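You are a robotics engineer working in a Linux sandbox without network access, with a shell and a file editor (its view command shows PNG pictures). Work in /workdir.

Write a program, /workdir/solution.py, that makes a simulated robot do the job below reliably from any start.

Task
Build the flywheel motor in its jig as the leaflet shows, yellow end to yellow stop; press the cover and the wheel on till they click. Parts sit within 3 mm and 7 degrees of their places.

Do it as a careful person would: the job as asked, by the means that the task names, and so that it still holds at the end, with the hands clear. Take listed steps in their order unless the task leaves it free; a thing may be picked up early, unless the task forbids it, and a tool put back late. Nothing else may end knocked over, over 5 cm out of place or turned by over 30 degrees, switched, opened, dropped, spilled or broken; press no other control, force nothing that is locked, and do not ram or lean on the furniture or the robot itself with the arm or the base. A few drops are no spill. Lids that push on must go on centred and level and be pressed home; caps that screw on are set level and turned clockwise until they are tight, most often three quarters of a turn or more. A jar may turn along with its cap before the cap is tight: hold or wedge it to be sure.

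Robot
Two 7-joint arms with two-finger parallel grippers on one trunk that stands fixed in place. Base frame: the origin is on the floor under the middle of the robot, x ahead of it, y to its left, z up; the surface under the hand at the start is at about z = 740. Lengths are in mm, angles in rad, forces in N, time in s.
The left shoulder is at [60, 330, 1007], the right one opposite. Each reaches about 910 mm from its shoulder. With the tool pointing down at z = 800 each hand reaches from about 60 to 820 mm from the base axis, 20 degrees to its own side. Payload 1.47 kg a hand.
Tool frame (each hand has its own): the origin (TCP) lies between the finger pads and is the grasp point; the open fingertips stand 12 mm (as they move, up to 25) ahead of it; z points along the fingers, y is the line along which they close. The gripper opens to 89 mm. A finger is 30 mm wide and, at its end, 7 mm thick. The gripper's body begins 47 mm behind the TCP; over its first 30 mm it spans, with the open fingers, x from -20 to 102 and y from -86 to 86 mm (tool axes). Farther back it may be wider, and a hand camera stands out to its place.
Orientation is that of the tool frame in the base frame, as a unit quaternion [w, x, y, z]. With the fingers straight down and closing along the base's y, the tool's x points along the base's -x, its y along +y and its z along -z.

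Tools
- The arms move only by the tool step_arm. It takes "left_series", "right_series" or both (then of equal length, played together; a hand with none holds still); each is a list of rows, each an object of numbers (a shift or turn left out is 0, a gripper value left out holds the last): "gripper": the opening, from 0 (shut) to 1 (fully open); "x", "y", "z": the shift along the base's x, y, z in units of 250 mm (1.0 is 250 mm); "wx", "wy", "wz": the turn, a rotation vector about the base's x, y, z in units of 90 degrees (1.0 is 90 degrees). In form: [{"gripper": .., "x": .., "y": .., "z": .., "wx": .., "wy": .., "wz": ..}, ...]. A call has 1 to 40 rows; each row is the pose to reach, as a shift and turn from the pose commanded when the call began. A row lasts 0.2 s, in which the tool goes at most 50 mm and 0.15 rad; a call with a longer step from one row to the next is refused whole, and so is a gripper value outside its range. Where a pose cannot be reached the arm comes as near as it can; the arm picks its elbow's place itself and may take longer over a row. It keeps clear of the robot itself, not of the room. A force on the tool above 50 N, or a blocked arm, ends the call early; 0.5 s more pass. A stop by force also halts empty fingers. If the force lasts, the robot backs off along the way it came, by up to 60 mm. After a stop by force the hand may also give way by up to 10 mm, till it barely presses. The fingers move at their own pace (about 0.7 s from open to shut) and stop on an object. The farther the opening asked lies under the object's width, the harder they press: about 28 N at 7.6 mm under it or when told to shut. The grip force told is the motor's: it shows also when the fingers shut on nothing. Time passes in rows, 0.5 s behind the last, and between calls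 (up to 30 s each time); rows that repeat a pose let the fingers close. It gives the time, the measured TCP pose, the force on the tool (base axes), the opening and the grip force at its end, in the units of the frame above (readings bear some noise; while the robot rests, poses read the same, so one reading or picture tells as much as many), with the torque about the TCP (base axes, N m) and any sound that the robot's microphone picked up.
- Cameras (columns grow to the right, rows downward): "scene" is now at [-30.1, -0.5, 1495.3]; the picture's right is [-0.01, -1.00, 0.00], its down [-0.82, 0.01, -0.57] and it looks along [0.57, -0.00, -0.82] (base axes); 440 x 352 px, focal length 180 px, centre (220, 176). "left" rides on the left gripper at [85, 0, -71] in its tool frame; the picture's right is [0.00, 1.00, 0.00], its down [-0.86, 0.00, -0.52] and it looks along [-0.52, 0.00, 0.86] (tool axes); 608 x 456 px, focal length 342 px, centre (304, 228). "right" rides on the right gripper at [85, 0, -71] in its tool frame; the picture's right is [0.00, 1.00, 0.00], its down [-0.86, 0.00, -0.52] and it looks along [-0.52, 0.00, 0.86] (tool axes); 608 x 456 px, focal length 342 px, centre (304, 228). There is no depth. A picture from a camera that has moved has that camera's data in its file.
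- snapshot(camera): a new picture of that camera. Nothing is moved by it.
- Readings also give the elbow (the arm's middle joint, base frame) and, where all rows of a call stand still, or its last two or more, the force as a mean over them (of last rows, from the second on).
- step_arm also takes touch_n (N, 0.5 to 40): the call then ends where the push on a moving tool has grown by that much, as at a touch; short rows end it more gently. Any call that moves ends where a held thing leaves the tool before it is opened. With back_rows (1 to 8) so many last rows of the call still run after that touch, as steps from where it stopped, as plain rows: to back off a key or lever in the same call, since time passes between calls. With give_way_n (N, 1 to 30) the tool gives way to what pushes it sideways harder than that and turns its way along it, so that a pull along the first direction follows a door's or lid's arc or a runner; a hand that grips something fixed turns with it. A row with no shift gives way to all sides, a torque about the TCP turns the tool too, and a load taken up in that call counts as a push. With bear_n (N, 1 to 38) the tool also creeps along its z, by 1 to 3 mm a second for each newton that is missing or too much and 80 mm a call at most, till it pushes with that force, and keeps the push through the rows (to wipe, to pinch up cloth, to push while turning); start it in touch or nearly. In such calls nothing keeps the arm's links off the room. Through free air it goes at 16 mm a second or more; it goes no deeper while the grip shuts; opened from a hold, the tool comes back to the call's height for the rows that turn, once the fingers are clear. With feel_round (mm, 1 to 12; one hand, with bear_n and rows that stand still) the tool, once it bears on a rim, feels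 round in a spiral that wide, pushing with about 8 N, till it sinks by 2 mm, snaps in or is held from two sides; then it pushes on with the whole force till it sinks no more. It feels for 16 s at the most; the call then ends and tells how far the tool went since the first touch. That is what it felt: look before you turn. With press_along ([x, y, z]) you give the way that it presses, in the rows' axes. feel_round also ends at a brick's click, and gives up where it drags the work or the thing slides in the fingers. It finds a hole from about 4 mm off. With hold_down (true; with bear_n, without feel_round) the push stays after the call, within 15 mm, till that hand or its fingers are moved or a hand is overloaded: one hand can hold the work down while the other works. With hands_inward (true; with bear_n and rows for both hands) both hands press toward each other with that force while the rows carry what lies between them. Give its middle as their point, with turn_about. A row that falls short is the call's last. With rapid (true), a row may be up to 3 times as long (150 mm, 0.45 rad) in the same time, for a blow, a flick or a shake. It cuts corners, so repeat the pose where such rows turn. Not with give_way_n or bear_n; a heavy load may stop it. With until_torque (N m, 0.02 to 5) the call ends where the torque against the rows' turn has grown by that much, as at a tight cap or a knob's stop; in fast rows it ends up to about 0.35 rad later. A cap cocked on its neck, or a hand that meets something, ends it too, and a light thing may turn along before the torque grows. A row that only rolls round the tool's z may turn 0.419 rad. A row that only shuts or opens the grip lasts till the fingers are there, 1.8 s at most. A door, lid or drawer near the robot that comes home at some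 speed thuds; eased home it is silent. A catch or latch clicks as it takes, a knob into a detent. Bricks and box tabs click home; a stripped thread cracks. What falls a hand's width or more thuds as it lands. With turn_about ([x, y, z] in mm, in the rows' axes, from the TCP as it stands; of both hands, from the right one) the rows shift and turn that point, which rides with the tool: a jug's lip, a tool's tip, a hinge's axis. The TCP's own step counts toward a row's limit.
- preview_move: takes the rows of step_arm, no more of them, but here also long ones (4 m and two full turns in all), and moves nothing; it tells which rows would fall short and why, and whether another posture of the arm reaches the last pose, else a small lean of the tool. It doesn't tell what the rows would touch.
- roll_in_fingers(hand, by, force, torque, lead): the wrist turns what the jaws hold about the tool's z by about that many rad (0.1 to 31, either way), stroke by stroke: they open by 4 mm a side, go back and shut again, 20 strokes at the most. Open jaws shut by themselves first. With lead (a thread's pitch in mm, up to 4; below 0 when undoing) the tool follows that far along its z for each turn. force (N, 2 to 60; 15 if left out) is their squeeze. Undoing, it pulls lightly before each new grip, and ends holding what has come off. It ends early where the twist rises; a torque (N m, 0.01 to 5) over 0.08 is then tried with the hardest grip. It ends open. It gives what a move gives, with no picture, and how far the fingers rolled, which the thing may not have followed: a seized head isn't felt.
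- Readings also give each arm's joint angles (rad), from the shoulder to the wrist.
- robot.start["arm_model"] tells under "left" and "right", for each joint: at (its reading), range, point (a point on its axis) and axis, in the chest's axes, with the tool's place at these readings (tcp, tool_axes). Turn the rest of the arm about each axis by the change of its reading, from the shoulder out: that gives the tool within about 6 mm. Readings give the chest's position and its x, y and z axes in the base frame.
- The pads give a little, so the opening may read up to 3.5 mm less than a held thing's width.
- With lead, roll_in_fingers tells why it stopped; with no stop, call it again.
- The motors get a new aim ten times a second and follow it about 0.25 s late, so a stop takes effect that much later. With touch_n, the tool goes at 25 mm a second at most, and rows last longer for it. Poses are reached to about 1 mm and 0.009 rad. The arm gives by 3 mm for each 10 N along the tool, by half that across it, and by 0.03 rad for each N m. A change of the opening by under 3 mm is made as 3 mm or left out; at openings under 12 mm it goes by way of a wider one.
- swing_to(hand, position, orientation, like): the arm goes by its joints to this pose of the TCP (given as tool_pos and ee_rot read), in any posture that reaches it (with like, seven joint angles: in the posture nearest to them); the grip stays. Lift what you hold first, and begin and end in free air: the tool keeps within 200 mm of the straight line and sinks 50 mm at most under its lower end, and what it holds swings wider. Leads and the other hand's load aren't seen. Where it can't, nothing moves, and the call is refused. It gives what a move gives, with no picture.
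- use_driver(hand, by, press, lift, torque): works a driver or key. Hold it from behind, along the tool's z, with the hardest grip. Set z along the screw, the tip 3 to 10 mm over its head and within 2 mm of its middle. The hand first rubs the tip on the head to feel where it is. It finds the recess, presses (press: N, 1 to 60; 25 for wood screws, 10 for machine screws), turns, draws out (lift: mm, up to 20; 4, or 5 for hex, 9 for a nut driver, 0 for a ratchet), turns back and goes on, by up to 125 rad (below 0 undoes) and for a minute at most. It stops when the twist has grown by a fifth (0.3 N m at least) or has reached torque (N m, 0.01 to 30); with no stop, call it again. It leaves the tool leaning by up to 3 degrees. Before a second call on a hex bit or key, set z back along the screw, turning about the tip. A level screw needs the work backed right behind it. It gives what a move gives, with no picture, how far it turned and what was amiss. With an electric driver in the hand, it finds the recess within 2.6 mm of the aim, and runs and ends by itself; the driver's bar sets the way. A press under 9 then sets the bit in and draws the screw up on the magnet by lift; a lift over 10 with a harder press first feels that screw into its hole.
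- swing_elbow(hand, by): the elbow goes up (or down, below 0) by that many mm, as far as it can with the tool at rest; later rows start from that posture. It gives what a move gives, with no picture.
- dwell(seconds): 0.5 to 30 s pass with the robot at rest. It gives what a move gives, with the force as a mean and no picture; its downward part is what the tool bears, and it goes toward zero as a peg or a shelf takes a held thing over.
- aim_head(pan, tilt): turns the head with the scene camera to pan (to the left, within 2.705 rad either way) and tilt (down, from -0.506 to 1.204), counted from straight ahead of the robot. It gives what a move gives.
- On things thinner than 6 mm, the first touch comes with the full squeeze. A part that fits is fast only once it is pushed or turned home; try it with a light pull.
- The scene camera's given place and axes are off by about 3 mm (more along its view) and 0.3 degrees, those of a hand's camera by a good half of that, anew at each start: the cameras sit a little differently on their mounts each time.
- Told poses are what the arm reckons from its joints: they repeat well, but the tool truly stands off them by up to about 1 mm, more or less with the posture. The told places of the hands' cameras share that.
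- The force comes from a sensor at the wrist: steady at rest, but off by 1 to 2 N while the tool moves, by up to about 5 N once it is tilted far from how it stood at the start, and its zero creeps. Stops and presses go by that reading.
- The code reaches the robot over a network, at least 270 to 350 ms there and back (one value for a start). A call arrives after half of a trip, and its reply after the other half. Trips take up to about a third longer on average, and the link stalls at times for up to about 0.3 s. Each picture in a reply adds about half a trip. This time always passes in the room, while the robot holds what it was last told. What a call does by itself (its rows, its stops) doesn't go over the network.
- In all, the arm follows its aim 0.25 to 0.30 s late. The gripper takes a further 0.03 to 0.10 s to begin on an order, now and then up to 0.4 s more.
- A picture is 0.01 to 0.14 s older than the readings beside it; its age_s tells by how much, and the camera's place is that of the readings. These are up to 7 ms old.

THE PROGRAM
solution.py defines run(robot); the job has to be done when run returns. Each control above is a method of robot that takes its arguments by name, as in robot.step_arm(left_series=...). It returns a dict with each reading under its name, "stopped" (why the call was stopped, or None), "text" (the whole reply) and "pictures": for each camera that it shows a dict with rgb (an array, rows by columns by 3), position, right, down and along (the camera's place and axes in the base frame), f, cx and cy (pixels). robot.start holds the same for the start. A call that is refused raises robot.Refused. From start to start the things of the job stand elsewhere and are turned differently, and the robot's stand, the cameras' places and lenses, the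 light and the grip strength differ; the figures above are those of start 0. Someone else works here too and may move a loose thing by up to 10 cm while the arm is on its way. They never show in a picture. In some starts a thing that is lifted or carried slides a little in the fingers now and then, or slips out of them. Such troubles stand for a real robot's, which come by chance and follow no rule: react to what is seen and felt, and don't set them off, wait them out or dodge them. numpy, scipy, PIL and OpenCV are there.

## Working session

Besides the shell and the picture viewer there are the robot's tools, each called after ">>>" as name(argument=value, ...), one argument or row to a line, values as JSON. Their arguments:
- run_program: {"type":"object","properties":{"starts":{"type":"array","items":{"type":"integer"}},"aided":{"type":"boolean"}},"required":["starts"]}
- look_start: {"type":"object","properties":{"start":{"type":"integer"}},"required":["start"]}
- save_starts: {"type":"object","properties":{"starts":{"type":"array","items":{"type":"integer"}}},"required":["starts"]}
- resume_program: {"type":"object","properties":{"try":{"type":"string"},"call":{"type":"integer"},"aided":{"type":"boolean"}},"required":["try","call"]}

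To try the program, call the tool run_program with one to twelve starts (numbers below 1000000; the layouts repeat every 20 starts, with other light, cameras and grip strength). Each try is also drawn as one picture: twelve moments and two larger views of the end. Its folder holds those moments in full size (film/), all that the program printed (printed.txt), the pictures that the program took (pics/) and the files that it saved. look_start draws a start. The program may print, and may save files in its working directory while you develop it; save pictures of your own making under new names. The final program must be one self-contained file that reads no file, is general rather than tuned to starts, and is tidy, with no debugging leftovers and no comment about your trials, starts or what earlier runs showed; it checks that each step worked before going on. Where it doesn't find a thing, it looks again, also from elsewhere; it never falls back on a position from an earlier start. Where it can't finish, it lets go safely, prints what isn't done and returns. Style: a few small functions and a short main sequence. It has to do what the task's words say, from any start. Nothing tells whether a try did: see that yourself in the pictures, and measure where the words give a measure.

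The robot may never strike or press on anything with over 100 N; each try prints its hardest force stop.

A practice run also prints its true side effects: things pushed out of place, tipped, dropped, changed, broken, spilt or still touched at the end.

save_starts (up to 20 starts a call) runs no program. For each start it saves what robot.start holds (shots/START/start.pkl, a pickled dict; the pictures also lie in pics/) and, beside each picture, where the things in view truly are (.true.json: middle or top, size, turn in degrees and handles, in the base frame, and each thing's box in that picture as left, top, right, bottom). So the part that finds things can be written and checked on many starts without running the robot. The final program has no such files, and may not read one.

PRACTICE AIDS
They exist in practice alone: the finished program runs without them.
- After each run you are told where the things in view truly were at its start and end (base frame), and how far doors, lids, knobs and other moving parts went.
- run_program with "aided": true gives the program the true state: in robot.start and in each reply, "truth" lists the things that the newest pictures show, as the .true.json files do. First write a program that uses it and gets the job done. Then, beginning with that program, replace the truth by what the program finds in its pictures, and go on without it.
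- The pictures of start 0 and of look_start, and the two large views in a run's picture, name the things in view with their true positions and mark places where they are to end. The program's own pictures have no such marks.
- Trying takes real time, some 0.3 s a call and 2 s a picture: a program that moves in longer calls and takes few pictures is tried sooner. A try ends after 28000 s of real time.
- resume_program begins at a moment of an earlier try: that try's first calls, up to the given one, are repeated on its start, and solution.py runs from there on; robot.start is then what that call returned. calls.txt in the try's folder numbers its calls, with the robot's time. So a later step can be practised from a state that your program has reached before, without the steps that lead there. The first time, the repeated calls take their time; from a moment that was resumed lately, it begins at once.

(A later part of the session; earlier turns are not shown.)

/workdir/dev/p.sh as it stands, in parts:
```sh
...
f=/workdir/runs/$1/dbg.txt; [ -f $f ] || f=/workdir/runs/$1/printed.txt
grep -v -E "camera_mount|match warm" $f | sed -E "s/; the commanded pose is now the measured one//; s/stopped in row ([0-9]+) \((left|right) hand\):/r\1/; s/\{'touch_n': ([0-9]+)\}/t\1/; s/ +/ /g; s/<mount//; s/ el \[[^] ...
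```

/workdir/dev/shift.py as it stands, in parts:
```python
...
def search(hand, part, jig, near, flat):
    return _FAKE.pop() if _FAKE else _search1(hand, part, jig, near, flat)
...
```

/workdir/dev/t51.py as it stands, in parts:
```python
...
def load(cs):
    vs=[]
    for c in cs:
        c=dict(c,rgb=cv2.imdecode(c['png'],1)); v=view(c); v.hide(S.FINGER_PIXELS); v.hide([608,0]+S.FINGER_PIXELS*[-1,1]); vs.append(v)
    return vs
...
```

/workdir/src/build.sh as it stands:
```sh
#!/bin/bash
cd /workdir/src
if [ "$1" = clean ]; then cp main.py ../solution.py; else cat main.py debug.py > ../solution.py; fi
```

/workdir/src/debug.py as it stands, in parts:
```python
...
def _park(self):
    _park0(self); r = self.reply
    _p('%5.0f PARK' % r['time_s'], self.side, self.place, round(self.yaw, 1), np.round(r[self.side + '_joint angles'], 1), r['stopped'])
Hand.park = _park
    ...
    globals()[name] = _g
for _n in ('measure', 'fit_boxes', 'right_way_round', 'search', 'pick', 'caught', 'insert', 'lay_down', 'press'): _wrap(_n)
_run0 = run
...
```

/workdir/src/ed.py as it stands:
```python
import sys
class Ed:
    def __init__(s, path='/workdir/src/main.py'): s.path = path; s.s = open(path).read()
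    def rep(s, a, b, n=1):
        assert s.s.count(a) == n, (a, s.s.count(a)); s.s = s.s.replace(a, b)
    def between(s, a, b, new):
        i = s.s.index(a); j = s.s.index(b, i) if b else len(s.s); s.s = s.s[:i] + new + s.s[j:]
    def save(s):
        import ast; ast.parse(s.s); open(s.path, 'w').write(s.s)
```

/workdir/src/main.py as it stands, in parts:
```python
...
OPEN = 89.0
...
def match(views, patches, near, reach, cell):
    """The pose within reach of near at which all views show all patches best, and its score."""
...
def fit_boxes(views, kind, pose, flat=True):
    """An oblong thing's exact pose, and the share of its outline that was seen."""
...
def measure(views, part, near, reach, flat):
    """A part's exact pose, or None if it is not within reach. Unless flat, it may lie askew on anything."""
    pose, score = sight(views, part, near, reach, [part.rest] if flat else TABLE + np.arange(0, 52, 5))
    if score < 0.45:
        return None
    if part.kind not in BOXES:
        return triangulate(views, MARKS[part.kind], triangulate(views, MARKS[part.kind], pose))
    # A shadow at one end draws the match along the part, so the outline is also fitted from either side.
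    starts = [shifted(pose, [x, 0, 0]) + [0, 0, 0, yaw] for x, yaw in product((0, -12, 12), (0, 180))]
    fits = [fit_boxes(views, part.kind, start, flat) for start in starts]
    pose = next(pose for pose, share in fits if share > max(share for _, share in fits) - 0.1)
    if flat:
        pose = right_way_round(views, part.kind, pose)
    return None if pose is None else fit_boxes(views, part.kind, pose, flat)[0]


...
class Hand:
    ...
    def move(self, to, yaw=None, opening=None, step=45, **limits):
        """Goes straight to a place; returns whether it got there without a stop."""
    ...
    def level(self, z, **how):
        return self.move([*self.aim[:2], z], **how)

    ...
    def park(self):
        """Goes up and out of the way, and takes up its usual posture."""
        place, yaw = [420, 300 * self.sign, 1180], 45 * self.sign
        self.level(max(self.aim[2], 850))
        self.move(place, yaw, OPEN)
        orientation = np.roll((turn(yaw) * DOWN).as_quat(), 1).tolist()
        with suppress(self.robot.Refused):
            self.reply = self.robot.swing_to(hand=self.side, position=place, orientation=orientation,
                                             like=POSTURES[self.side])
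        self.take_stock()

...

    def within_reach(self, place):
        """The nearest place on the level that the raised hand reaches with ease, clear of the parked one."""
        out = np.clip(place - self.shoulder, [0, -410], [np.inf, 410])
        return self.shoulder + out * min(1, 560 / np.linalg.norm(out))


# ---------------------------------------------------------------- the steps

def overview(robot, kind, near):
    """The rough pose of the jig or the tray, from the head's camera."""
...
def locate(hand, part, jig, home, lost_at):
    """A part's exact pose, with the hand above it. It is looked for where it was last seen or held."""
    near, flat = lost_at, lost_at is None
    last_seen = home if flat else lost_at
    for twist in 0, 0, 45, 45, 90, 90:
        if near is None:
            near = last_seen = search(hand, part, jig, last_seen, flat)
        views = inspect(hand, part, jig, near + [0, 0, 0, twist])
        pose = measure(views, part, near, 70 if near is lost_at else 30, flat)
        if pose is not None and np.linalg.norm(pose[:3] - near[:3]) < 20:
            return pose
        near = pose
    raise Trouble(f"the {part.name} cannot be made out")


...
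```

```bash
cd /workdir; for f in $(grep -l "hardest press" runs/*/dbg.txt); do echo "== $f"; grep -E "leant|blocked" $f | sed -E 's/ F \[[^]]*\]//; s/; the commanded pose is now the measured one//' | cut -c1-420; done; grep -h -o -E "'the (left|right) [a-z ]+(leant|touch|struck|brush)[^']*'" runs/*/dbg.txt | sed -E 's/[0-9]+/N/g' | sort | uniq -c; ls runs/033_start322/film
```

```text
== runs/020_start9/dbg.txt
   62 l :park                        to [ 420  300 1180] yaw 62.7 err [ 11.1 -36.7 -26.8] op 88.7 q 1.2,-0.5,-0.7,1.8,-0.3,1.7,-1.6 el [ 432 1287]  STOP stopped in row 30 (left hand): the arm was blocked (forearm on something outside) ['the left forearm leant on something, up to 80 N', 'hardest press of base, trunk or arm so far: 78 N', 'stops so far: 1']
== runs/025_start122/dbg.txt
   79 l :park                        to [ 420  300 1180] yaw 73.7 err [ 10.1 -56.2 -44.1] op 88.9/0 q 1.3,-0.5,-0.7,1.9,-0.3,1.6,-1.3 el [ 433 1286]  STOP stopped in row 28 (left hand): the arm was blocked (forearm on something outside) ['the left forearm leant on something, up to 91 N', 'hardest press of base, trunk or arm so far: 90 N', 'stops so far: 1']
== runs/025_start129/dbg.txt
   79 l :park                        to [ 420  300 1180] yaw 54.4 err [  6.2 -21.6 -17.6] op 88.8/0 q 1.1,-0.5,-0.7,1.8,-0.3,1.7,-1.7 el [ 430 1287]  STOP stopped in row 31 (left hand): the arm was blocked (forearm on something outside) ['the left forearm leant on something, up to 84 N', 'hardest press of base, trunk or arm so far: 83 N', 'stops so far: 1']
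== runs/026_start135/dbg.txt
  403 l :park                        to [ 420  300 1180] yaw 62.7 err [ 11.1 -36.3 -28.1] op 88.9/0 q 1.2,-0.5,-0.7,1.8,-0.3,1.7,-1.6 el [ 431 1287]  STOP stopped in row 29 (left hand): the arm was blocked (forearm on something outside) ['the left forearm leant on something, up to 97 N', 'hardest press of base, trunk or arm so far: 95 N', 'stops so far: 1']
== runs/029_start182/dbg.txt
  352 l :park                        to [ 420  300 1180] yaw 53.7 err [  3.7 -20.3 -16.7] op 88.7/0 q 1.1,-0.5,-0.7,1.8,-0.3,1.7,-1.8 el [ 430 1287]  STOP stopped in row 31 (left hand): the arm was blocked (forearm on something outside) ['the left forearm leant on something, up to 82 N', 'hardest press of base, trunk or arm so far: 76 N', 'stops so far: 1']
== runs/030_start202/dbg.txt
  105 l :park                        to [ 420  300 1180] yaw 46.5 err [ 1.2 -8.2 -5.5] op 88.8/0 q 1.1,-0.5,-0.7,1.8,-0.3,1.8,-1.9 el [ 428 1288]  STOP stopped in row 33 (left hand): the arm was blocked (forearm on something outside) ['the left forearm leant on something, up to 81 N', 'hardest press of base, trunk or arm so far: 80 N', 'stops so far: 1']
== runs/031_start215/dbg.txt
  438 l :park                        to [ 420  300 1180] yaw 66.4 err [ 12.8 -42.7 -33.8] op 88.8/0 q 1.2,-0.5,-0.7,1.8,-0.3,1.7,-1.5 el [ 432 1287]  STOP stopped in row 30 (left hand): the arm was blocked (forearm on something outside) ['the left forearm leant on something, up to 89 N', 'hardest press of base, trunk or arm so far: 88 N', 'stops so far: 1']
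== runs/032_start249/dbg.txt
  110 l :park                        to [ 420  300 1180] yaw 44.7 err [-0.8 -3.3 -0.5] op 88.8/0 q 1.1,-0.5,-0.7,1.7,-0.3,1.8,-1.9 el [ 436 1285]   ['the left forearm leant on something, up to 43 N', 'hardest press of base, trunk or arm so far: 43 N']
  111 PARK left [ 418.4  296.8 1181.2] 44.6 [ 1.1 -0.5 -0.7  1.7 -0.3  1.8 -2. ] stopped (left hand): the arm was blocked (forearm on something outside)
  114 r flywheel:travel<survey<mount to [549.3 -79.2 850. ] yaw -90.0 err [-0.4 -1.2 -0.5] op 88.8/0 q 1.0,0.5,-0.6,1.9,0.4,0.9,-1.3 el [-198 1248]   ['the left forearm leant on something, up to 18 N', 'hardest press of base, trunk or arm so far: 48 N', 'stops so far: 1']
  118 r flywheel:travel<search<searc to [ 525.8 -231.  1000. ] yaw -90.0 err [-0.  -0.8 -0.5] op 88.8/0 q 1.0,0.0,-0.8,1.9,0.0,1.2,-1.4 el [-318 1300]   ['the left forearm leant on something, up to 23 N', 'hardest press of base, trunk or arm so far: 48 N', 'stops so far: 1']
  120 r flywheel:travel<search<searc to [ 425.8 -231.  1000. ] yaw -90.0 err [-0.1 -0.3  0.6] op 88.8/0 q 1.0,-0.4,-0.7,2.3,-0.3,1.2,-1.1 el [-416 1291]   ['the left forearm leant on something, up to 26 N', 'hardest press of base, trunk or arm so far: 48 N', 'stops so far: 1']
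  122 r flywheel:level<park<search   to [ 425.8 -231.1 1000.2] yaw -90.1 err [ 0.1 -0.2  0.3] op 88.8/0 q 1.0,-0.4,-0.7,2.3,-0.3,1.2,-1.1 el [-416 1291]   ['the left forearm leant on something, up to 10 N', 'hardest press of base, trunk or arm so far: 48 N', 'stops so far: 1']
  125 r flywheel:park<search<search  to [ 420 -300 1180] yaw -45.0 err [-0.3 -0.7 -0.1] op 88.8/0 q 1.2,-0.5,-0.7,1.7,-0.3,1.8,-1.9 el [-442 1283]   ['the left forearm leant on something, up to 17 N', 'hardest press of base, trunk or arm so far: 48 N', 'stops so far: 1']
  129 r flywheel:travel<inspect<loca to [ 524.6 -253.3  850. ] yaw -40.0 err [0.7 0.1 0.5] op 88.8/0 q 1.2,0.3,-1.0,2.2,0.4,0.8,-2.6 el [-238 1276]   ['the left forearm leant on something, up to 18 N', 'hardest press of base, trunk or arm so far: 48 N', 'stops so far: 1']
  130 r flywheel:travel<inspect<loca to [ 524.6 -253.3  814. ] yaw -40.0 err [ 0.6 -0.  -0.3] op 88.8/0 q 1.1,0.4,-1.0,2.2,0.5,0.8,-2.6 el [-218 1263]   ['the left forearm leant on something, up to 15 N', 'hardest press of base, trunk or arm so far: 48 N', 'stops so far: 1']
  134 r flywheel:inspect<locate<moun to [ 524.8 -253.3  813.9] yaw -90.0 err [0.1 0.1 0. ] op 88.8/0 q 1.2,0.5,-1.1,2.2,0.7,0.8,-1.9 el [-187 1249]   ['the left forearm leant on something, up to 13 N', 'hardest press of base, trunk or arm so far: 48 N', 'stops so far: 1']
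  136 r flywheel:straddle<pick<mount to [ 524.6 -253.9  813.9] yaw -90.0 err [ 0.4  0.1 -0.2] op 24.8/0 q 1.2,0.5,-1.1,2.2,0.7,0.8,-1.9 el [-188 1249]   ['the left forearm leant on something, up to 12 N', 'hardest press of base, trunk or arm so far: 48 N', 'stops so far: 1']
  140 r flywheel:level<straddle<pick to [ 524.6 -253.9  775.7] yaw -90.0 err [0.2 0.2 0.2] op 24.8/0 q 1.1,0.6,-1.0,2.2,0.8,0.7,-1.9 el [-179 1235] {'touch_n': 5}  ['the left forearm leant on something, up to 13 N', 'hardest press of base, trunk or arm so far: 48 N', 'stops so far: 1']
  142 r flywheel:grip<pick<mount     to [ 524.6 -253.9  775.7] yaw -90.0 err [ 0.1 -0.1 -0. ] op 10.4/29 q 1.1,0.6,-1.0,2.2,0.8,0.7,-1.9 el [-179 1235]   ['the left forearm leant on something, up to 12 N', 'hardest press of base, trunk or arm so far: 48 N', 'stops so far: 1']
  144 r flywheel:level<carry<insert  to [ 524.6 -253.9  811.9] yaw -90.0 err [-0.4  0.3  0.4] op 10.4/28 q 1.2,0.5,-1.1,2.2,0.7,0.8,-1.9 el [-189 1250]   ['the left forearm leant on something, up to 13 N', 'hardest press of base, trunk or arm so far: 48 N', 'stops so far: 1']
  147 r flywheel:carry<insert<mount  to [ 469.5 -185.5  811.9] yaw -90.0 err [-0.1  0.2  0.4] op 10.4/28 q 1.6,0.4,-1.2,2.3,0.6,0.7,-1.7 el [-193 1266]   ['the left forearm leant on something, up to 15 N', 'hardest press of base, trunk or arm so far: 48 N', 'stops so far: 1']
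  149 r flywheel:carry<insert<mount  to [469.5 -55.5 811.9] yaw -90.0 err [-0.2  0.7  0.6] op 10.4/28 q 1.6,0.6,-1.1,2.1,0.7,0.9,-1.5 el [-147 1238]   ['the left forearm leant on something, up to 14 N', 'hardest press of base, trunk or arm so far: 48 N', 'stops so far: 1']
  151 r flywheel:level<carry<insert  to [469.5 -55.5 820.9] yaw -90.0 err [-0.3  0.3 -0.2] op 10.4/28 q 1.6,0.6,-1.1,2.1,0.7,0.9,-1.4 el [-151 1242]   ['the left forearm leant on something, up to 13 N', 'hardest press of base, trunk or arm so far: 48 N', 'stops so far: 1']
  154 r flywheel:carry<insert<mount  to [550.  -55.5 820.9] yaw -90.0 err [-0.1  0.1  0.1] op 10.4/28 q 1.3,0.7,-1.0,1.8,0.7,1.0,-1.5 el [-130 1205]   ['the left forearm leant on something, up to 12 N', 'hardest press of base, trunk or arm so far: 48 N', 'stops so far: 1']
  160 r flywheel:level<lower<insert  to [550.  -55.5 780.5] yaw -90.0 err [ 0.3 -0.3  4.9] op 10.4/28 q 1.3,0.8,-0.9,1.8,0.8,0.9,-1.5 el [-121 1190] {'touch_n': 4} STOP stopped in row 26 (right hand): touch ['the left forearm leant on something, up to 12 N', 'hardest press of base, trunk or arm so far: 48 N', 'stops so far: 1']
  162 r flywheel:grip<release<mount  to [550.  -55.5 785.4] yaw -90.0 err [0.4 0.3 0.1] op 21.6/0 q 1.3,0.8,-0.9,1.8,0.8,0.9,-1.5 el [-121 1190]   ['the left forearm leant on something, up to 13 N', 'hardest press of base, trunk or arm so far: 48 N', 'stops so far: 1']
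  164 r first gear:level<travel<surv to [550.  -55.5 850. ] yaw -90.0 err [0.4 0.  0.5] op 21.6/0 q 1.3,0.7,-1.0,1.8,0.7,1.0,-1.5 el [-137 1214]   ['the left forearm leant on something, up to 14 N', 'hardest press of base, trunk or arm so far: 48 N', 'stops so far: 1']
  165 r first gear:travel<survey<mou to [549.3 -79.2 850. ] yaw -90.0 err [-0.   0.5 -0.1] op 88.4/0 q 1.3,0.7,-1.0,1.8,0.7,1.0,-1.5 el [-145 1222]   ['the left forearm leant on something, up to 15 N', 'hardest press of base, trunk or arm so far: 48 N', 'stops so far: 1']
  169 r first gear:travel<search<sea to [ 525.8 -231.  1000. ] yaw -90.0 err [-0.1  1.5  0.9] op 88.4/0 q 1.7,0.2,-1.6,1.9,0.2,1.2,-1.5 el [-258 1293]   ['the left forearm leant on something, up to 21 N', 'hardest press of base, trunk or arm so far: 48 N', 'stops so far: 1']
  172 r first gear:travel<search<sea to [ 425.8 -231.  1000. ] yaw -90.0 err [0.3 0.2 0. ] op 88.4/0 q 2.3,0.6,-2.2,2.2,0.5,1.3,-1.7 el [-196 1266]   ['the left forearm leant on something, up to 18 N', 'hardest press of base, trunk or arm so far: 48 N', 'stops so far: 1']
  174 r first gear:level<park<search to [ 425.9 -230.9 1000. ] yaw -90.0 err [0.2 0.1 0. ] op 88.4/0 q 2.3,0.6,-2.2,2.2,0.5,1.3,-1.7 el [-196 1266]   ['the left forearm leant on something, up to 9 N', 'hardest press of base, trunk or arm so far: 48 N', 'stops so far: 1']
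  176 r first gear:park<search<searc to [ 420 -300 1180] yaw -45.0 err [-0.2 -0.6 -0.4] op 88.4/0 q 2.4,0.4,-2.6,1.7,0.2,1.7,-2.5 el [-255 1292]   ['the left forearm leant on something, up to 19 N', 'hardest press of base, trunk or arm so far: 48 N', 'stops so far: 1']
  182 r first gear:travel<inspect<lo to [ 509.2 -311.8  850. ] yaw -40.0 err [ 0.8  0.5 -1.1] op 88.4/0 q 1.2,0.3,-1.1,2.3,0.3,0.8,-2.6 el [-260 1285]   ['the left forearm leant on something, up to 15 N', 'hardest press of base, trunk or arm so far: 48 N', 'stops so far: 1']
  184 r first gear:travel<inspect<lo to [ 509.2 -311.8  814. ] yaw -40.0 err [ 0.5 -0.1 -1.3] op 88.4/0 q 1.0,0.4,-1.0,2.3,0.5,0.7,-2.7 el [-242 1272]   ['the left forearm leant on something, up to 10 N', 'hardest press of base, trunk or arm so far: 48 N', 'stops so far: 1']
  187 r first gear:inspect<locate<mo to [ 509.4 -311.8  813.5] yaw -90.0 err [ 0.7  0.1 -0.3] op 88.4/0 q 1.2,0.5,-1.2,2.3,0.6,0.8,-2.0 el [-209 1260]   ['the left forearm leant on something, up to 11 N', 'hardest press of base, trunk or arm so far: 48 N', 'stops so far: 1']
  190 r first gear:straddle<pick<mou to [ 509.7 -312.   813.5] yaw -90.0 err [ 0.3  0.5 -0.5] op 25.2/0 q 1.2,0.5,-1.2,2.3,0.6,0.8,-2.0 el [-208 1259]   ['the left forearm leant on something, up to 10 N', 'hardest press of base, trunk or arm so far: 48 N', 'stops so far: 1']
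  194 r first gear:level<straddle<pi to [ 509.7 -312.   774.3] yaw -90.0 err [-0.   0.5 -0.6] op 25.2/0 q 1.1,0.5,-1.0,2.3,0.8,0.7,-2.1 el [-196 1243] {'touch_n': 5}  ['the left forearm leant on something, up to 10 N', 'hardest press of base, trunk or arm so far: 48 N', 'stops so far: 1']
  196 r first gear:grip<pick<mount   to [ 509.7 -312.   774.3] yaw -90.0 err [-0.   0.3 -0.8] op 10.4/28 q 1.1,0.5,-1.0,2.3,0.8,0.7,-2.1 el [-196 1243]   ['the left forearm leant on something, up to 9 N', 'hardest press of base, trunk or arm so far: 48 N', 'stops so far: 1']
  199 r first gear:level<carry<inser to [ 509.7 -312.   810.1] yaw -90.0 err [-0.1  0.7 -0.4] op 10.4/28 q 1.2,0.5,-1.2,2.3,0.6,0.8,-2.0 el [-205 1257]   ['the left forearm leant on something, up to 10 N', 'hardest press of base, trunk or arm so far: 48 N', 'stops so far: 1']
  201 r first gear:carry<insert<moun to [ 472.2 -207.2  810.1] yaw -90.1 err [ 0.1  0.3 -0.6] op 10.4/28 q 1.5,0.4,-1.2,2.3,0.6,0.7,-1.7 el [-193 1266]   ['the left forearm leant on something, up to 10 N', 'hardest press of base, trunk or arm so far: 48 N', 'stops so far: 1']
  203 r first gear:carry<insert<moun to [472.4 -77.2 810.1] yaw -90.1 err [ 0.2  0.4 -0.4] op 10.4/28 q 1.6,0.6,-1.1,2.1,0.7,0.8,-1.5 el [-151 1240]   ['the left forearm leant on something, up to 12 N', 'hardest press of base, trunk or arm so far: 48 N', 'stops so far: 1']
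  205 r first gear:level<carry<inser to [472.4 -77.2 819.1] yaw -90.1 err [ 0.1  0.4 -0.2] op 10.4/28 q 1.6,0.6,-1.1,2.1,0.7,0.9,-1.5 el [-155 1244]   ['the left forearm leant on something, up to 11 N', 'hardest press of base, trunk or arm so far: 48 N', 'stops so far: 1']
  208 r first gear:carry<insert<moun to [552.9 -77.3 819.1] yaw -90.1 err [ 0.6  0.3 -0.4] op 10.4/28 q 1.3,0.7,-1.0,1.8,0.7,1.0,-1.6 el [-134 1207]   ['the left forearm leant on something, up to 10 N', 'hardest press of base, trunk or arm so far: 48 N', 'stops so far: 1']
  211 r first gear:level<lower<inser to [552.9 -77.3 786. ] yaw -90.1 err [ 0.5 -0.7 21.9] op 10.4/28 q 1.3,0.7,-1.0,1.8,0.7,1.0,-1.6 el [-129 1201] {'touch_n': 4} STOP stopped in row 10 (right hand): touch ['the left forearm leant on something, up to 10 N', 'hardest press of base, trunk or arm so far: 48 N', 'stops so far: 1']
  224 r first gear:grip<release<moun to [552.1 -78.3 790.5] yaw -90.3 err [ 0.1 -0.3 -0.1] op 21.6/0 q 1.3,0.8,-0.9,1.8,0.7,0.9,-1.6 el [-129 1198]   ['the left forearm leant on something, up to 12 N', 'hardest press of base, trunk or arm so far: 48 N', 'stops so far: 1']
  226 r second gear:level<travel<sur to [552.1 -78.3 850. ] yaw -90.3 err [ 0.6 -0.4  0.3] op 21.6/0 q 1.3,0.7,-1.0,1.8,0.7,1.0,-1.5 el [-145 1220]   ['the left forearm leant on something, up to 14 N', 'hardest press of base, trunk or arm so far: 48 N', 'stops so far: 1']
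  227 r second gear:travel<survey<mo to [549.3 -79.2 850. ] yaw -90.0 err [ 0.8  0.3 -0.2] op 88.8/0 q 1.3,0.7,-1.0,1.8,0.6,1.0,-1.5 el [-146 1222]   ['the left forearm leant on something, up to 11 N', 'hardest press of base, trunk or arm so far: 48 N', 'stops so far: 1']
  231 r second gear:travel<search<se to [ 525.8 -231.  1000. ] yaw -90.0 err [0.2 0.1 0.5] op 88.8/0 q 1.7,0.2,-1.6,1.9,0.2,1.2,-1.5 el [-261 1293]   ['the left forearm leant on something, up to 21 N', 'hardest press of base, trunk or arm so far: 48 N', 'stops so far: 1']
  234 r second gear:travel<search<se to [ 425.8 -231.  1000. ] yaw -90.0 err [-0.3 -0.5 -0.6] op 88.8/0 q 2.3,0.6,-2.2,2.2,0.5,1.3,-1.7 el [-193 1265]   ['the left forearm leant on something, up to 16 N', 'hardest press of base, trunk or arm so far: 48 N', 'stops so far: 1']
  236 r second gear:level<park<searc to [ 425.7 -231.2  999.8] yaw -90.0 err [-0.2 -0.2 -0.3] op 88.8/0 q 2.3,0.6,-2.2,2.2,0.5,1.3,-1.7 el [-193 1265]   ['the left forearm leant on something, up to 9 N', 'hardest press of base, trunk or arm so far: 48 N', 'stops so far: 1']
  239 r second gear:park<search<sear to [ 420 -300 1180] yaw -45.0 err [ 0.1  0.  -0.5] op 88.8/0 q 2.4,0.4,-2.5,1.7,0.2,1.7,-2.5 el [-253 1292]   ['the left forearm leant on something, up to 17 N', 'hardest press of base, trunk or arm so far: 48 N', 'stops so far: 1']
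  245 r second gear:travel<inspect<l to [ 458.7 -236.9  850. ] yaw -40.0 err [0.7 0.7 0.9] op 88.8/0 q 1.3,-0.0,-1.0,2.4,-0.0,0.7,-2.2 el [-326 1301]   ['the left forearm leant on something, up to 13 N', 'hardest press of base, trunk or arm so far: 48 N', 'stops so far: 1']
  246 r second gear:travel<inspect<l to [ 458.7 -236.9  814. ] yaw -40.0 err [0.4 0.5 0.6] op 88.8/0 q 1.2,0.1,-1.0,2.5,0.2,0.6,-2.4 el [-282 1294]   ['the left forearm leant on something, up to 12 N', 'hardest press of base, trunk or arm so far: 48 N', 'stops so far: 1']
  250 r second gear:inspect<locate<m to [ 458.9 -236.7  814.2] yaw -90.0 err [ 0.4  0.4 -0.1] op 88.8/0 q 1.4,0.2,-1.2,2.4,0.3,0.6,-1.6 el [-264 1291]   ['the left forearm leant on something, up to 12 N', 'hardest press of base, trunk or arm so far: 48 N', 'stops so far: 1']
  252 r second gear:straddle<pick<mo to [ 458.6 -237.   814.2] yaw -90.0 err [0.7 0.3 0.2] op 24.8/0 q 1.4,0.2,-1.2,2.4,0.3,0.6,-1.6 el [-264 1291]   ['the left forearm leant on something, up to 11 N', 'hardest press of base, trunk or arm so far: 48 N', 'stops so far: 1']
  256 r second gear:level<straddle<p to [ 458.6 -237.   774.3] yaw -90.0 err [0.5 0.5 0.5] op 24.8/0 q 1.2,0.3,-1.0,2.4,0.5,0.6,-1.7 el [-229 1275] {'touch_n': 5}  ['the left forearm leant on something, up to 10 N', 'hardest press of base, trunk or arm so far: 48 N', 'stops so far: 1']
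  258 r second gear:grip<pick<mount  to [ 458.6 -237.   774.3] yaw -90.0 err [0.4 0.3 0.4] op 10.4/28 q 1.2,0.3,-1.0,2.4,0.5,0.6,-1.7 el [-229 1275]   ['the left forearm leant on something, up to 10 N', 'hardest press of base, trunk or arm so far: 48 N', 'stops so far: 1']
  261 r second gear:level<carry<inse to [ 458.6 -237.   811.2] yaw -90.0 err [0.3 0.9 0.1] op 10.4/28 q 1.4,0.2,-1.1,2.5,0.3,0.6,-1.5 el [-265 1291]   ['the left forearm leant on something, up to 13 N', 'hardest press of base, trunk or arm so far: 48 N', 'stops so far: 1']
  262 r second gear:carry<insert<mou to [ 468.4 -229.6  811.2] yaw -90.1 err [ 0.2  0.7 -0.2] op 10.4/28 q 1.4,0.2,-1.1,2.4,0.4,0.7,-1.6 el [-247 1285]   ['the left forearm leant on something, up to 11 N', 'hardest press of base, trunk or arm so far: 48 N', 'stops so far: 1']
  265 r second gear:carry<insert<mou to [468.6 -99.6 811.2] yaw -90.1 err [-0.1  0.3 -0.5] op 10.4/28 q 1.4,0.4,-0.9,2.2,0.5,0.7,-1.4 el [-195 1265]   ['the left forearm leant on something, up to 12 N', 'hardest press of base, trunk or arm so far: 48 N', 'stops so far: 1']
  266 r second gear:level<carry<inse to [468.6 -99.6 820.2] yaw -90.1 err [0.1 0.8 0.5] op 10.4/28 q 1.4,0.4,-0.9,2.2,0.4,0.8,-1.4 el [-201 1269]   ['the left forearm leant on something, up to 11 N', 'hardest press of base, trunk or arm so far: 48 N', 'stops so far: 1']
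  270 r second gear:carry<insert<mou to [549.1 -99.8 820.2] yaw -90.1 err [-0.   0.7 -0.1] op 10.4/28 q 1.2,0.6,-0.8,1.9,0.6,0.9,-1.5 el [-167 1231]   ['the left forearm leant on something, up to 9 N', 'hardest press of base, trunk or arm so far: 48 N', 'stops so far: 1']
  273 r second gear:level<lower<inse to [549.1 -99.8 792.4] yaw -90.1 err [ 1.1  0.5 18.8] op 10.4/28 q 1.2,0.6,-0.8,1.9,0.6,0.9,-1.5 el [-165 1227] {'touch_n': 4} STOP stopped in row 9 (right hand): touch ['the left forearm leant on something, up to 10 N', 'hardest press of base, trunk or arm so far: 48 N', 'stops so far: 1']
  279 r second gear:grip<release<mou to [ 548.9 -101.   796.4] yaw -90.0 err [ 0.1 -0.2  0. ] op 21.6/0 q 1.1,0.6,-0.8,1.9,0.6,0.8,-1.5 el [-162 1223]   ['the left forearm leant on something, up to 8 N', 'hardest press of base, trunk or arm so far: 48 N', 'stops so far: 1']
  281 r drive gear:level<travel<surv to [ 548.9 -101.   850. ] yaw -90.0 err [ 0.3 -0.2 -0.3] op 21.6/0 q 1.2,0.5,-0.8,1.9,0.5,0.9,-1.5 el [-182 1244]   ['the left forearm leant on something, up to 12 N', 'hardest press of base, trunk or arm so far: 48 N', 'stops so far: 1']
  282 r drive gear:travel<survey<mou to [549.3 -79.2 850. ] yaw -90.0 err [ 0.2  0.3 -0.1] op 88.4/0 q 1.2,0.6,-0.8,1.8,0.5,1.0,-1.4 el [-171 1237]   ['the left forearm leant on something, up to 11 N', 'hardest press of base, trunk or arm so far: 48 N', 'stops so far: 1']
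  285 r drive gear:travel<search<sea to [ 525.8 -231.  1000. ] yaw -90.0 err [-0.1 -0.3 -0.6] op 88.4/0 q 1.3,0.0,-1.1,1.9,0.0,1.2,-1.4 el [-318 1300]   ['the left forearm leant on something, up to 18 N', 'hardest press of base, trunk or arm so far: 48 N', 'stops so far: 1']
  288 r drive gear:travel<search<sea to [ 425.8 -231.  1000. ] yaw -90.0 err [-0.3 -0.5  0.1] op 88.4/0 q 1.2,-0.5,-0.8,2.3,-0.4,1.3,-1.0 el [-445 1281]   ['the left forearm leant on something, up to 18 N', 'hardest press of base, trunk or arm so far: 48 N', 'stops so far: 1']
  290 r drive gear:level<park<search to [ 425.7 -231.2 1000. ] yaw -89.9 err [-0.  -0.3  0.1] op 88.4/0 q 1.2,-0.5,-0.8,2.3,-0.4,1.3,-1.0 el [-445 1282]   ['the left forearm leant on something, up to 5 N', 'hardest press of base, trunk or arm so far: 48 N', 'stops so far: 1']
  292 r drive gear:park<search<searc to [ 420 -300 1180] yaw -45.0 err [0.2 0.3 0.5] op 88.4/0 q 1.4,-0.6,-0.8,1.7,-0.4,1.8,-1.8 el [-474 1267]   ['the left forearm leant on something, up to 12 N', 'hardest press of base, trunk or arm so far: 48 N', 'stops so far: 1']
  297 r drive gear:travel<inspect<lo to [ 489.5 -367.8  850. ] yaw -40.0 err [ 0.2 -0.1 -0.5] op 88.4/0 q 1.7,-0.2,-1.8,2.3,-0.3,0.8,-2.3 el [-400 1290]   ['the left forearm leant on something, up to 20 N', 'hardest press of base, trunk or arm so far: 48 N', 'stops so far: 1']
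  298 r drive gear:travel<inspect<lo to [ 489.5 -367.8  814. ] yaw -40.0 err [-0.   0.1 -0.1] op 88.4/0 q 1.9,-0.3,-2.0,2.4,-0.5,0.7,-2.2 el [-426 1277]   ['the left forearm leant on something, up to 11 N', 'hardest press of base, trunk or arm so far: 48 N', 'stops so far: 1']
  301 r drive gear:inspect<locate<mo to [ 489.5 -367.8  814. ] yaw -90.0 err [0.2 0.3 0. ] op 88.4/0 q 2.1,-0.2,-2.1,2.4,-0.3,0.7,-1.4 el [-396 1285]   ['the left forearm leant on something, up to 7 N', 'hardest press of base, trunk or arm so far: 48 N', 'stops so far: 1']
  304 r drive gear:straddle<pick<mou to [ 490.4 -369.   814. ] yaw -90.0 err [-0.7 -0.  -0.5] op 22.0/0 q 2.1,-0.2,-2.1,2.4,-0.3,0.7,-1.4 el [-397 1284]   ['the left forearm leant on something, up to 6 N', 'hardest press of base, trunk or arm so far: 48 N', 'stops so far: 1']
  307 r drive gear:level<straddle<pi to [ 490.4 -369.   780.3] yaw -90.0 err [-0.5  0.1 -0.2] op 22.0/0 q 2.1,-0.4,-2.3,2.4,-0.5,0.6,-1.3 el [-420 1270] {'touch_n': 5}  ['the left forearm leant on something, up to 6 N', 'hardest press of base, trunk or arm so far: 48 N', 'stops so far: 1']
  309 r drive gear:grip<pick<mount   to [ 490.4 -369.   780.3] yaw -90.0 err [-0.5 -0.  -0.2] op 8.0/28 q 2.1,-0.4,-2.3,2.4,-0.5,0.6,-1.3 el [-420 1270]   ['the left forearm leant on something, up to 5 N', 'hardest press of base, trunk or arm so far: 48 N', 'stops so far: 1']
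  312 r drive gear:level<carry<inser to [ 490.4 -369.   815.9] yaw -90.0 err [-0.3 -0.  -0.5] op 8.0/28 q 2.0,-0.2,-2.1,2.4,-0.3,0.7,-1.4 el [-396 1285]   ['the left forearm leant on something, up to 5 N', 'hardest press of base, trunk or arm so far: 48 N', 'stops so far: 1']
  314 r drive gear:carry<insert<moun to [ 470.9 -253.5  815.9] yaw -90.1 err [-0.8 -0.4 -0.3] op 8.0/28 q 2.2,-0.2,-2.0,2.4,-0.3,0.7,-1.2 el [-367 1290]   ['the left forearm leant on something, up to 6 N', 'hardest press of base, trunk or arm so far: 48 N', 'stops so far: 1']
  316 r drive gear:carry<insert<moun to [ 471.2 -123.5  815.9] yaw -90.1 err [-0.7  0.2 -0.6] op 8.0/28 q 2.6,-0.4,-2.1,2.3,-0.5,0.7,-0.8 el [-357 1269]   ['the left forearm leant on something, up to 5 N', 'hardest press of base, trunk or arm so far: 48 N', 'stops so far: 1']
  318 r drive gear:level<carry<inser to [ 471.2 -123.5  829.9] yaw -90.1 err [-0.6  0.   0. ] op 8.0/28 q 2.6,-0.3,-2.1,2.2,-0.4,0.8,-0.8 el [-356 1275]   ['the left forearm leant on something, up to 5 N', 'hardest press of base, trunk or arm so far: 48 N', 'stops so far: 1']
  321 r drive gear:carry<insert<moun to [ 550.2 -123.7  829.9] yaw -90.1 err [-0.4 -0.1 -0.2] op 8.0/28 q 2.7,-0.6,-2.3,1.9,-0.6,0.9,-0.8 el [-364 1237]   ['the left forearm leant on something, up to 4 N', 'hardest press of base, trunk or arm so far: 48 N', 'stops so far: 1']
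  326 r drive gear:level<lower<inser to [ 550.2 -123.7  801.7] yaw -90.1 err [-0.1 -0.6  5.4] op 8.0/28 q 2.8,-0.6,-2.3,1.9,-0.6,0.9,-0.8 el [-366 1228] {'touch_n': 4} STOP stopped in row 18 (right hand): touch ['the left forearm leant on something, up to 5 N', 'hardest press of base, trunk or arm so far: 48 N', 'stops so far: 1']
  328 r drive gear:grip<release<moun to [ 550.2 -123.7  807.1] yaw -90.1 err [-0.2 -0.7  0. ] op 18.8/0 q 2.8,-0.6,-2.3,1.9,-0.6,0.9,-0.8 el [-366 1228]   ['the left forearm leant on something, up to 5 N', 'hardest press of base, trunk or arm so far: 48 N', 'stops so far: 1']
  329 r collar:level<travel<survey   to [ 550.2 -123.7  850. ] yaw -90.1 err [-0.5  0.2  0.3] op 18.8/0 q 2.7,-0.5,-2.2,1.9,-0.5,0.9,-0.8 el [-368 1242]   ['the left forearm leant on something, up to 7 N', 'hardest press of base, trunk or arm so far: 48 N', 'stops so far: 1']
  330 r collar:travel<survey<mount   to [549.3 -79.2 850. ] yaw -90.0 err [ 0.1 -0.5 -0.1] op 88.8/0 q 2.8,-0.6,-2.2,1.8,-0.6,1.0,-0.7 el [-352 1230]   ['the left forearm leant on something, up to 10 N', 'hardest press of base, trunk or arm so far: 48 N', 'stops so far: 1']
  333 r collar:travel<search<search  to [ 525.8 -231.  1000. ] yaw -90.0 err [-0.2  0.5  0.1] op 88.8/0 q 2.0,-0.0,-1.8,1.9,-0.0,1.2,-1.4 el [-320 1300]   ['the left forearm leant on something, up to 5 N', 'hardest press of base, trunk or arm so far: 48 N', 'stops so far: 1']
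  340 r collar:park<search<search    to [ 420 -300 1180] yaw -45.0 err [-0.1 -0.4  0.1] op 88.8/0 q 2.4,0.4,-2.6,1.7,0.2,1.7,-2.5 el [-262 1294]   ['the left forearm leant on something, up to 4 N', 'hardest press of base, trunk or arm so far: 48 N', 'stops so far: 1']
  346 r collar:travel<inspect<locate to [ 442.1 -289.3  850. ] yaw -40.0 err [ 0.   0.6 -0.1] op 88.8/0 q 1.2,-0.2,-1.1,2.5,-0.3,0.7,-2.1 el [-385 1298]   ['the left forearm leant on something, up to 4 N', 'hardest press of base, trunk or arm so far: 48 N', 'stops so far: 1']
  385 r :park                        to [ 420 -300 1180] yaw -45.0 err [ 0.1  0.6 -0.4] op 88.8/0 q 1.3,-0.6,-0.8,1.7,-0.4,1.8,-1.9 el [-458 1276]   ['the left forearm leant on something, up to 6 N', 'hardest press of base, trunk or arm so far: 48 N', 'stops so far: 1']
  396 l cover:park<search<search     to [ 420  300 1180] yaw 53.5 err [ 12.  -43.8 -32.3] op 88.8/0 q 1.3,-0.5,-0.8,1.8,-0.3,1.7,-1.7 el [ 439 1284]  STOP stopped in row 8 (left hand): the arm was blocked (forearm on something outside) ['the left forearm leant on something, up to 23 N', 'hardest press of base, trunk or arm so far: 48 N', 'stops so far: 2']
  534 l :park                        to [ 420  300 1180] yaw 44.9 err [-0.2 -3.8 -3.1] op 88.8/0 q 1.1,-0.5,-0.7,1.7,-0.3,1.8,-2.0 el [ 427 1288]  STOP stopped in row 33 (left hand): the arm was blocked (forearm on something outside) ['the left forearm leant on something, up to 64 N', 'hardest press of base, trunk or arm so far: 63 N', 'stops so far: 3']
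== runs/033_start322/dbg.txt
  152 l :park                        to [ 420  300 1180] yaw 66.7 err [  7.7 -42.7 -34.8] op 88.7/0 q 1.2,-0.5,-0.7,1.8,-0.3,1.7,-1.5 el [ 434 1286]  STOP stopped in row 30 (left hand): the arm was blocked (forearm on something outside) ['the left forearm leant on something, up to 90 N', 'hardest press of base, trunk or arm so far: 88 N', 'stops so far: 1']
     95 'the left forearm leant on something, up to N N'
      5 'the left tool went since the first touch: [-N.N, -N.N, -N.N]'
      7 'the left tool went since the first touch: [-N.N, -N.N, N.N]'
     18 'the left tool went since the first touch: [-N.N, N.N, -N.N]'
     12 'the left tool went since the first touch: [-N.N, N.N, N.N]'
      7 'the left tool went since the first touch: [N.N, -N.N, -N.N]'
      3 'the left tool went since the first touch: [N.N, -N.N, N.N]'
      4 'the left tool went since the first touch: [N.N, N.N, -N.N]'
      4 'the left tool went since the first touch: [N.N, N.N, N.N]'
     43 'the right tool went since the first touch: [-N.N, -N.N, -N.N]'
     51 'the right tool went since the first touch: [-N.N, -N.N, N.N]'
      8 'the right tool went since the first touch: [-N.N, N.N, -N.N]'
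      7 'the right tool went since the first touch: [-N.N, N.N, N.N]'
     27 'the right tool went since the first touch: [N.N, -N.N, -N.N]'
      4 'the right tool went since the first touch: [N.N, -N.N, N.N]'
      3 'the right tool went since the first touch: [N.N, N.N, -N.N]'
      1 'the right tool went since the first touch: [N.N, N.N, N.N]'
00_0s.png
01_32s.png
02_83s.png
03_119s.png
04_180s.png
05_252s.png
06_393s.png
07_542s.png
08_670s.png
09_788s.png
10_979s.png
11_1139s.png
```

```bash
cd /workdir; python3 - <<'E'
import re,glob,collections
C=collections.Counter(); ex={}
for f in glob.glob('runs/0[23]*/dbg.txt'):
    for l in open(f):
        m=re.search(r"\[['\"].*\]\s*$",l)
        items=re.findall(r"'([^']+)'|\"([^\"]+)\"",m[0]) if m else []
        s=re.search(r'STOP (.*?)( \[|$)',l)
        for it in [a or b for a,b in items]+([s[1].strip()] if s else []):
            k=re.sub(r'-?[0-9.]+','N',it)[:150]; C[k]+=1; ex[k]=f[5:-8]
for k,v in C.most_common(): print(v,ex[k],k)
E
```

```text
1726 026_start135 stops so far: N
1410 026_start135 hardest press of base, trunk or arm so far: N N
1135 030_start204 stopped in row N (right hand): touch
656 030_start204 stopped in row N (left hand): touch
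179 030_start204 heard: snap
172 028_start164 the held thing left the tool (forced)
144 029_start180 stops so far: N, the hardest at N N
136 030_start204 the right tool went since the first touch: [N, N, N]
95 026_start135 the left forearm leant on something, up to N N
57 020_start14 the left tool went since the first touch: [N, N, N]
23 028_start164 right hand out of reach, approached as far as the arm can: row N (row N: joint N at its end (N is at the shoulder); short by N mm and N rad)
22 033_start320 stopped in row N (left hand): the held thing left the tool; the commanded pose is now the measured one
14 030_start204 stopped in row N (right hand): the held thing left the tool; the commanded pose is now the measured one
12 026_start135 stopped in row N (left hand): the arm was blocked (forearm on something outside); the commanded pose is now the measured one
7 028_start164 right hand out of reach, approached as far as the arm can: row N (row N: the arm is stretched; short by N mm and N rad)
1 029_start180 stopped in row N (right hand): the force on the tool passed its limit at N N (the readings are from after the stop); the commanded pose is now the mea
```

```bash
cd /workdir; python3 - <<'E'
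import cv2,numpy as np,glob
ims=[cv2.imread(f) for f in ['runs/033_start322/film/00_0s.png','runs/033_start322/film/04_180s.png']]
print([i.shape for i in ims])
cv2.imwrite('view/a.png',np.hstack([cv2.resize(i,(600,480)) for i in ims]))
E
python3 - <<'E'
import re,glob,collections
best=collections.defaultdict(lambda:[0,'',0,''])
for f in glob.glob('/workdir/runs/0[23]*/dbg.txt'):
    lay=int(f.split('start')[1].split('/')[0])%20; t=open(f).read()
    m=re.search(r'fit_boxes jig \[([^]]*)\]',t)
    if not m: continue
    jy=round(float(m[1].split()[1])/10)*10
    for l in t.split('\n'):
        m=re.match(r'\s*\d+ ([lr]) (.{28}).* el \[\s*(-?\d+)\s+(\d+)\]',l)
        if m:
            b=best[jy]; y=int(m[3])
            if m[1]=='l' and y>b[0]: b[0],b[1]=y,m[2].strip()+f[14:-8]
            if m[1]=='r' and y<b[2]: b[2],b[3]=y,m[2].strip()
for k in sorted(best): print(k,best[k])
E
```

```text
[(400, 640, 3), (400, 640, 3)]
-90 [442, ':park020_start2', -613, 'collar:travel<inspect<locate']
-40 [496, ':park033_start321', -531, ':level<park']
10 [517, ':park026_start147', -577, 'collar:travel<inspect<locate']
60 [480, ':park032_start228', -577, 'collar:level<straddle<pick']
110 [502, ':level<park028_start165', -489, 'drive gear:park<search<locat']
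```

View /workdir/view/a.png

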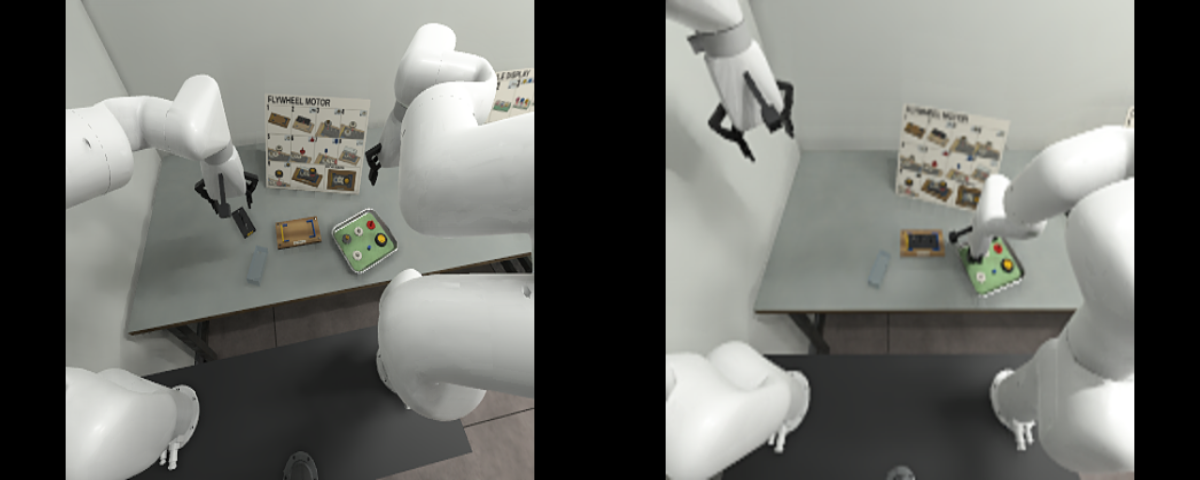

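```bash
cd /workdir; cat > dev/el.py <<'E'
import re,glob,collections,sys,numpy as np
R=collections.defaultdict(list); lean=[]
for f in sorted(glob.glob('/workdir/runs/%s*/dbg.txt'%sys.argv[1])):
    t=open(f).read()
    if 'leant' in t or 'blocked' in t or 'hardest press' in t: lean.append(f[14:-8])
    for l in t.split('\n'):
        m=re.match(r'\s*\d+ ([lr]) (.{28}) *to (\[[^]]*\]).* q (\S+) el \[\s*(-?\d+)\s+(\d+)\]',l)
        if m:
            fn=m[2].split(':')[1]; k=next((k for k in('level<park','park','search','inspect','survey','straddle','carry','press') if k[:5] in fn and (k!='level<park' or k in fn)),'other')
            R[m[1],k].append((int(m[5])*(1 if m[1]=='l' else -1),m[3],m[4],f[14:-8]))
for k in sorted(R):
    v=sorted(R[k])[::-1]
    if k[0]=='l' or len(sys.argv)>2: print(*k,len(v),'p90',v[len(v)//10][0],'max',*v[0])
print('contacts:',lean)
E
python3 dev/el.py 0[23]; python3 - <<'E'
import pickle,glob,numpy as np
for s in 2,9,15,1,0:
    g=glob.glob(f'/workdir/shots/{s}/start.pkl')
    if g:
        d=pickle.load(open(g[0],'rb')); print(s,d['left_tool_pos'],d['left_joint angles'],d['left_elbow'])
E
```

```text
l carry 1242 p90 294 max 347 [359.1 197.7 845.6] 0.5,-0.3,-0.1,2.7,-0.0,0.7,-0.8 025_start127
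l inspect 1590 p90 315 max 358 [358.1 197.3 850. ] 0.6,-0.3,-0.2,2.7,-0.1,0.7,-1.6 024_start7
l level<park 576 p90 355 max 502 [ 390.9  247.6 1059.3] 1.3,-0.7,-0.8,2.2,-0.5,1.5,-2.4 028_start165
l other 1416 p90 295 max 347 [358.3 196.3 850. ] 0.5,-0.3,-0.0,2.7,-0.0,0.7,-0.8 020_start7
l park 576 p90 435 max 517 [ 420  300 1180] 1.7,-0.8,-0.8,1.7,-0.7,2.0,-1.6 026_start147
l press 539 p90 228 max 266 [549.6 109.1 850.9] 0.4,0.4,-0.0,1.9,0.0,0.9,-1.1 029_start185
l search 1098 p90 337 max 389 [ 309.2  147.8 1000. ] 0.6,-0.6,0.1,2.5,0.0,1.2,-1.0 033_start327
l straddle 780 p90 297 max 332 [359.1 197.7 809.9] 0.5,-0.2,-0.1,2.7,-0.0,0.6,-0.8 025_start127
l survey 352 p90 237 max 293 [412.2  84.1 850. ] 0.7,0.0,-0.0,2.4,0.0,0.7,-1.7 020_start13
contacts: ['020_start15', '020_start2', '020_start9', '025_start122', '025_start129', '026_start135', '029_start182', '030_start202', '030_start209', '031_start215', '032_start249', '033_start322']
2 [449.2, 110.0, 994.6] [0.469, -0.091, 0.042, 2.061, 0.005, 1.171, -2.63] [82.1, 315.9, 1304.0]
9 [388.5, 48.6, 1087.9] [0.639, -0.155, 0.065, 1.862, 0.009, 1.435, -2.442] [63.0, 323.0, 1305.0]
15 [445.0, 127.3, 984.5] [0.702, -0.129, -0.208, 2.129, -0.03, 1.14, -2.634] [77.1, 329.9, 1304.0]
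1 [443.2, 132.5, 1050.0] [0.958, -0.183, -0.44, 1.979, -0.08, 1.328, -2.599] [75.0, 348.1, 1304.0]
0 [447.5, 117.3, 1059.0] [0.721, -0.131, -0.204, 1.916, -0.026, 1.353, -2.618] [77.1, 329.9, 1303.9]
```

```bash
cd /workdir; grep -E "PARK.*(block|stopp)" runs/*/dbg.txt | cut -c1-200 | head; sed -n 1,4p runs/033_start322/calls.txt | cut -c1-200; grep -c -i -E "block|leant" runs/033_start322/calls.txt; cd src; python3 - <<'E'
from ed import Ed
e=Ed()
e.rep('''        """Goes up and out of the way, and takes up its usual posture."""
        place, yaw = [420, 300 * self.sign, 1180], 45 * self.sign
        self.level(max(self.aim[2], 850))
        self.move(place, yaw, OPEN)
''','''        """Goes up and out of the way. It draws back by its joints, which keeps the elbow off the wall."""
        place, yaw = [420, 300 * self.sign, 1180], 45 * self.sign
        self.level(max(self.aim[2], 850))
        self.move([560, 300 * self.sign, 1130], yaw, OPEN)
''')
e.between('    def within_reach(','\n\n# ---------------------------------------------------------------- the steps','''    def within_reach(self, place):
        """The nearest place at which the raised hand is clear of the parked one, and its elbow stays in."""
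        out = np.clip((place - self.shoulder) * [1, self.sign], [0, -410], [np.inf, 0]) * [1, self.sign]
        return self.shoulder + out * np.clip(np.hypot(*out), 490, 560) / np.hypot(*out)
''')
e.rep('''        pose = measure(views, part, near, 70 if near is lost_at else 30, flat)
''','''        reach = 30 if part.kind == "gear" and near is not lost_at else 70  # The other gear may lie close by.
        pose = measure(views, part, near, reach, flat)
''')
e.rep('''    fits = [fit_boxes(views, part.kind, start, flat) for start in starts]
    pose = next(pose for pose, share in fits if share > max(share for _, share in fits) - 0.1)
''','''    poses, shares = zip(*(fit_boxes(views, part.kind, start, flat) for start in starts))
    pose = next(fit for fit, share in zip(poses, shares) if share > max(shares) - 0.1)
''')
e.save()
e=Ed('/workdir/src/debug.py')
e.rep("np.round(r[self.side + '_joint angles'], 1), r['stopped'])","np.round(r[self.side + '_joint angles'], 1), np.round(r[self.side + '_elbow']), r['stopped'], [l for l in r['text'].split('\\n') if 'leant' in l or 'hardest' in l] or '')")
e.rep("for _n in ('measure', 'fit_boxes', 'right_way_round',","for _n in ('measure', 'find_jig',")
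e.save()
E
./build.sh
```

```text
runs/032_start249/dbg.txt:  111 PARK left [ 418.4  296.8 1181.2] 44.6 [ 1.1 -0.5 -0.7  1.7 -0.3  1.8 -2. ] stopped (left hand): the arm was blocked (forearm on something outside); the commanded pose i
1 1.4 s step_arm
2 4.1 s step_arm
3 5.5 s swing_to
4 7.0 s step_arm
0
```

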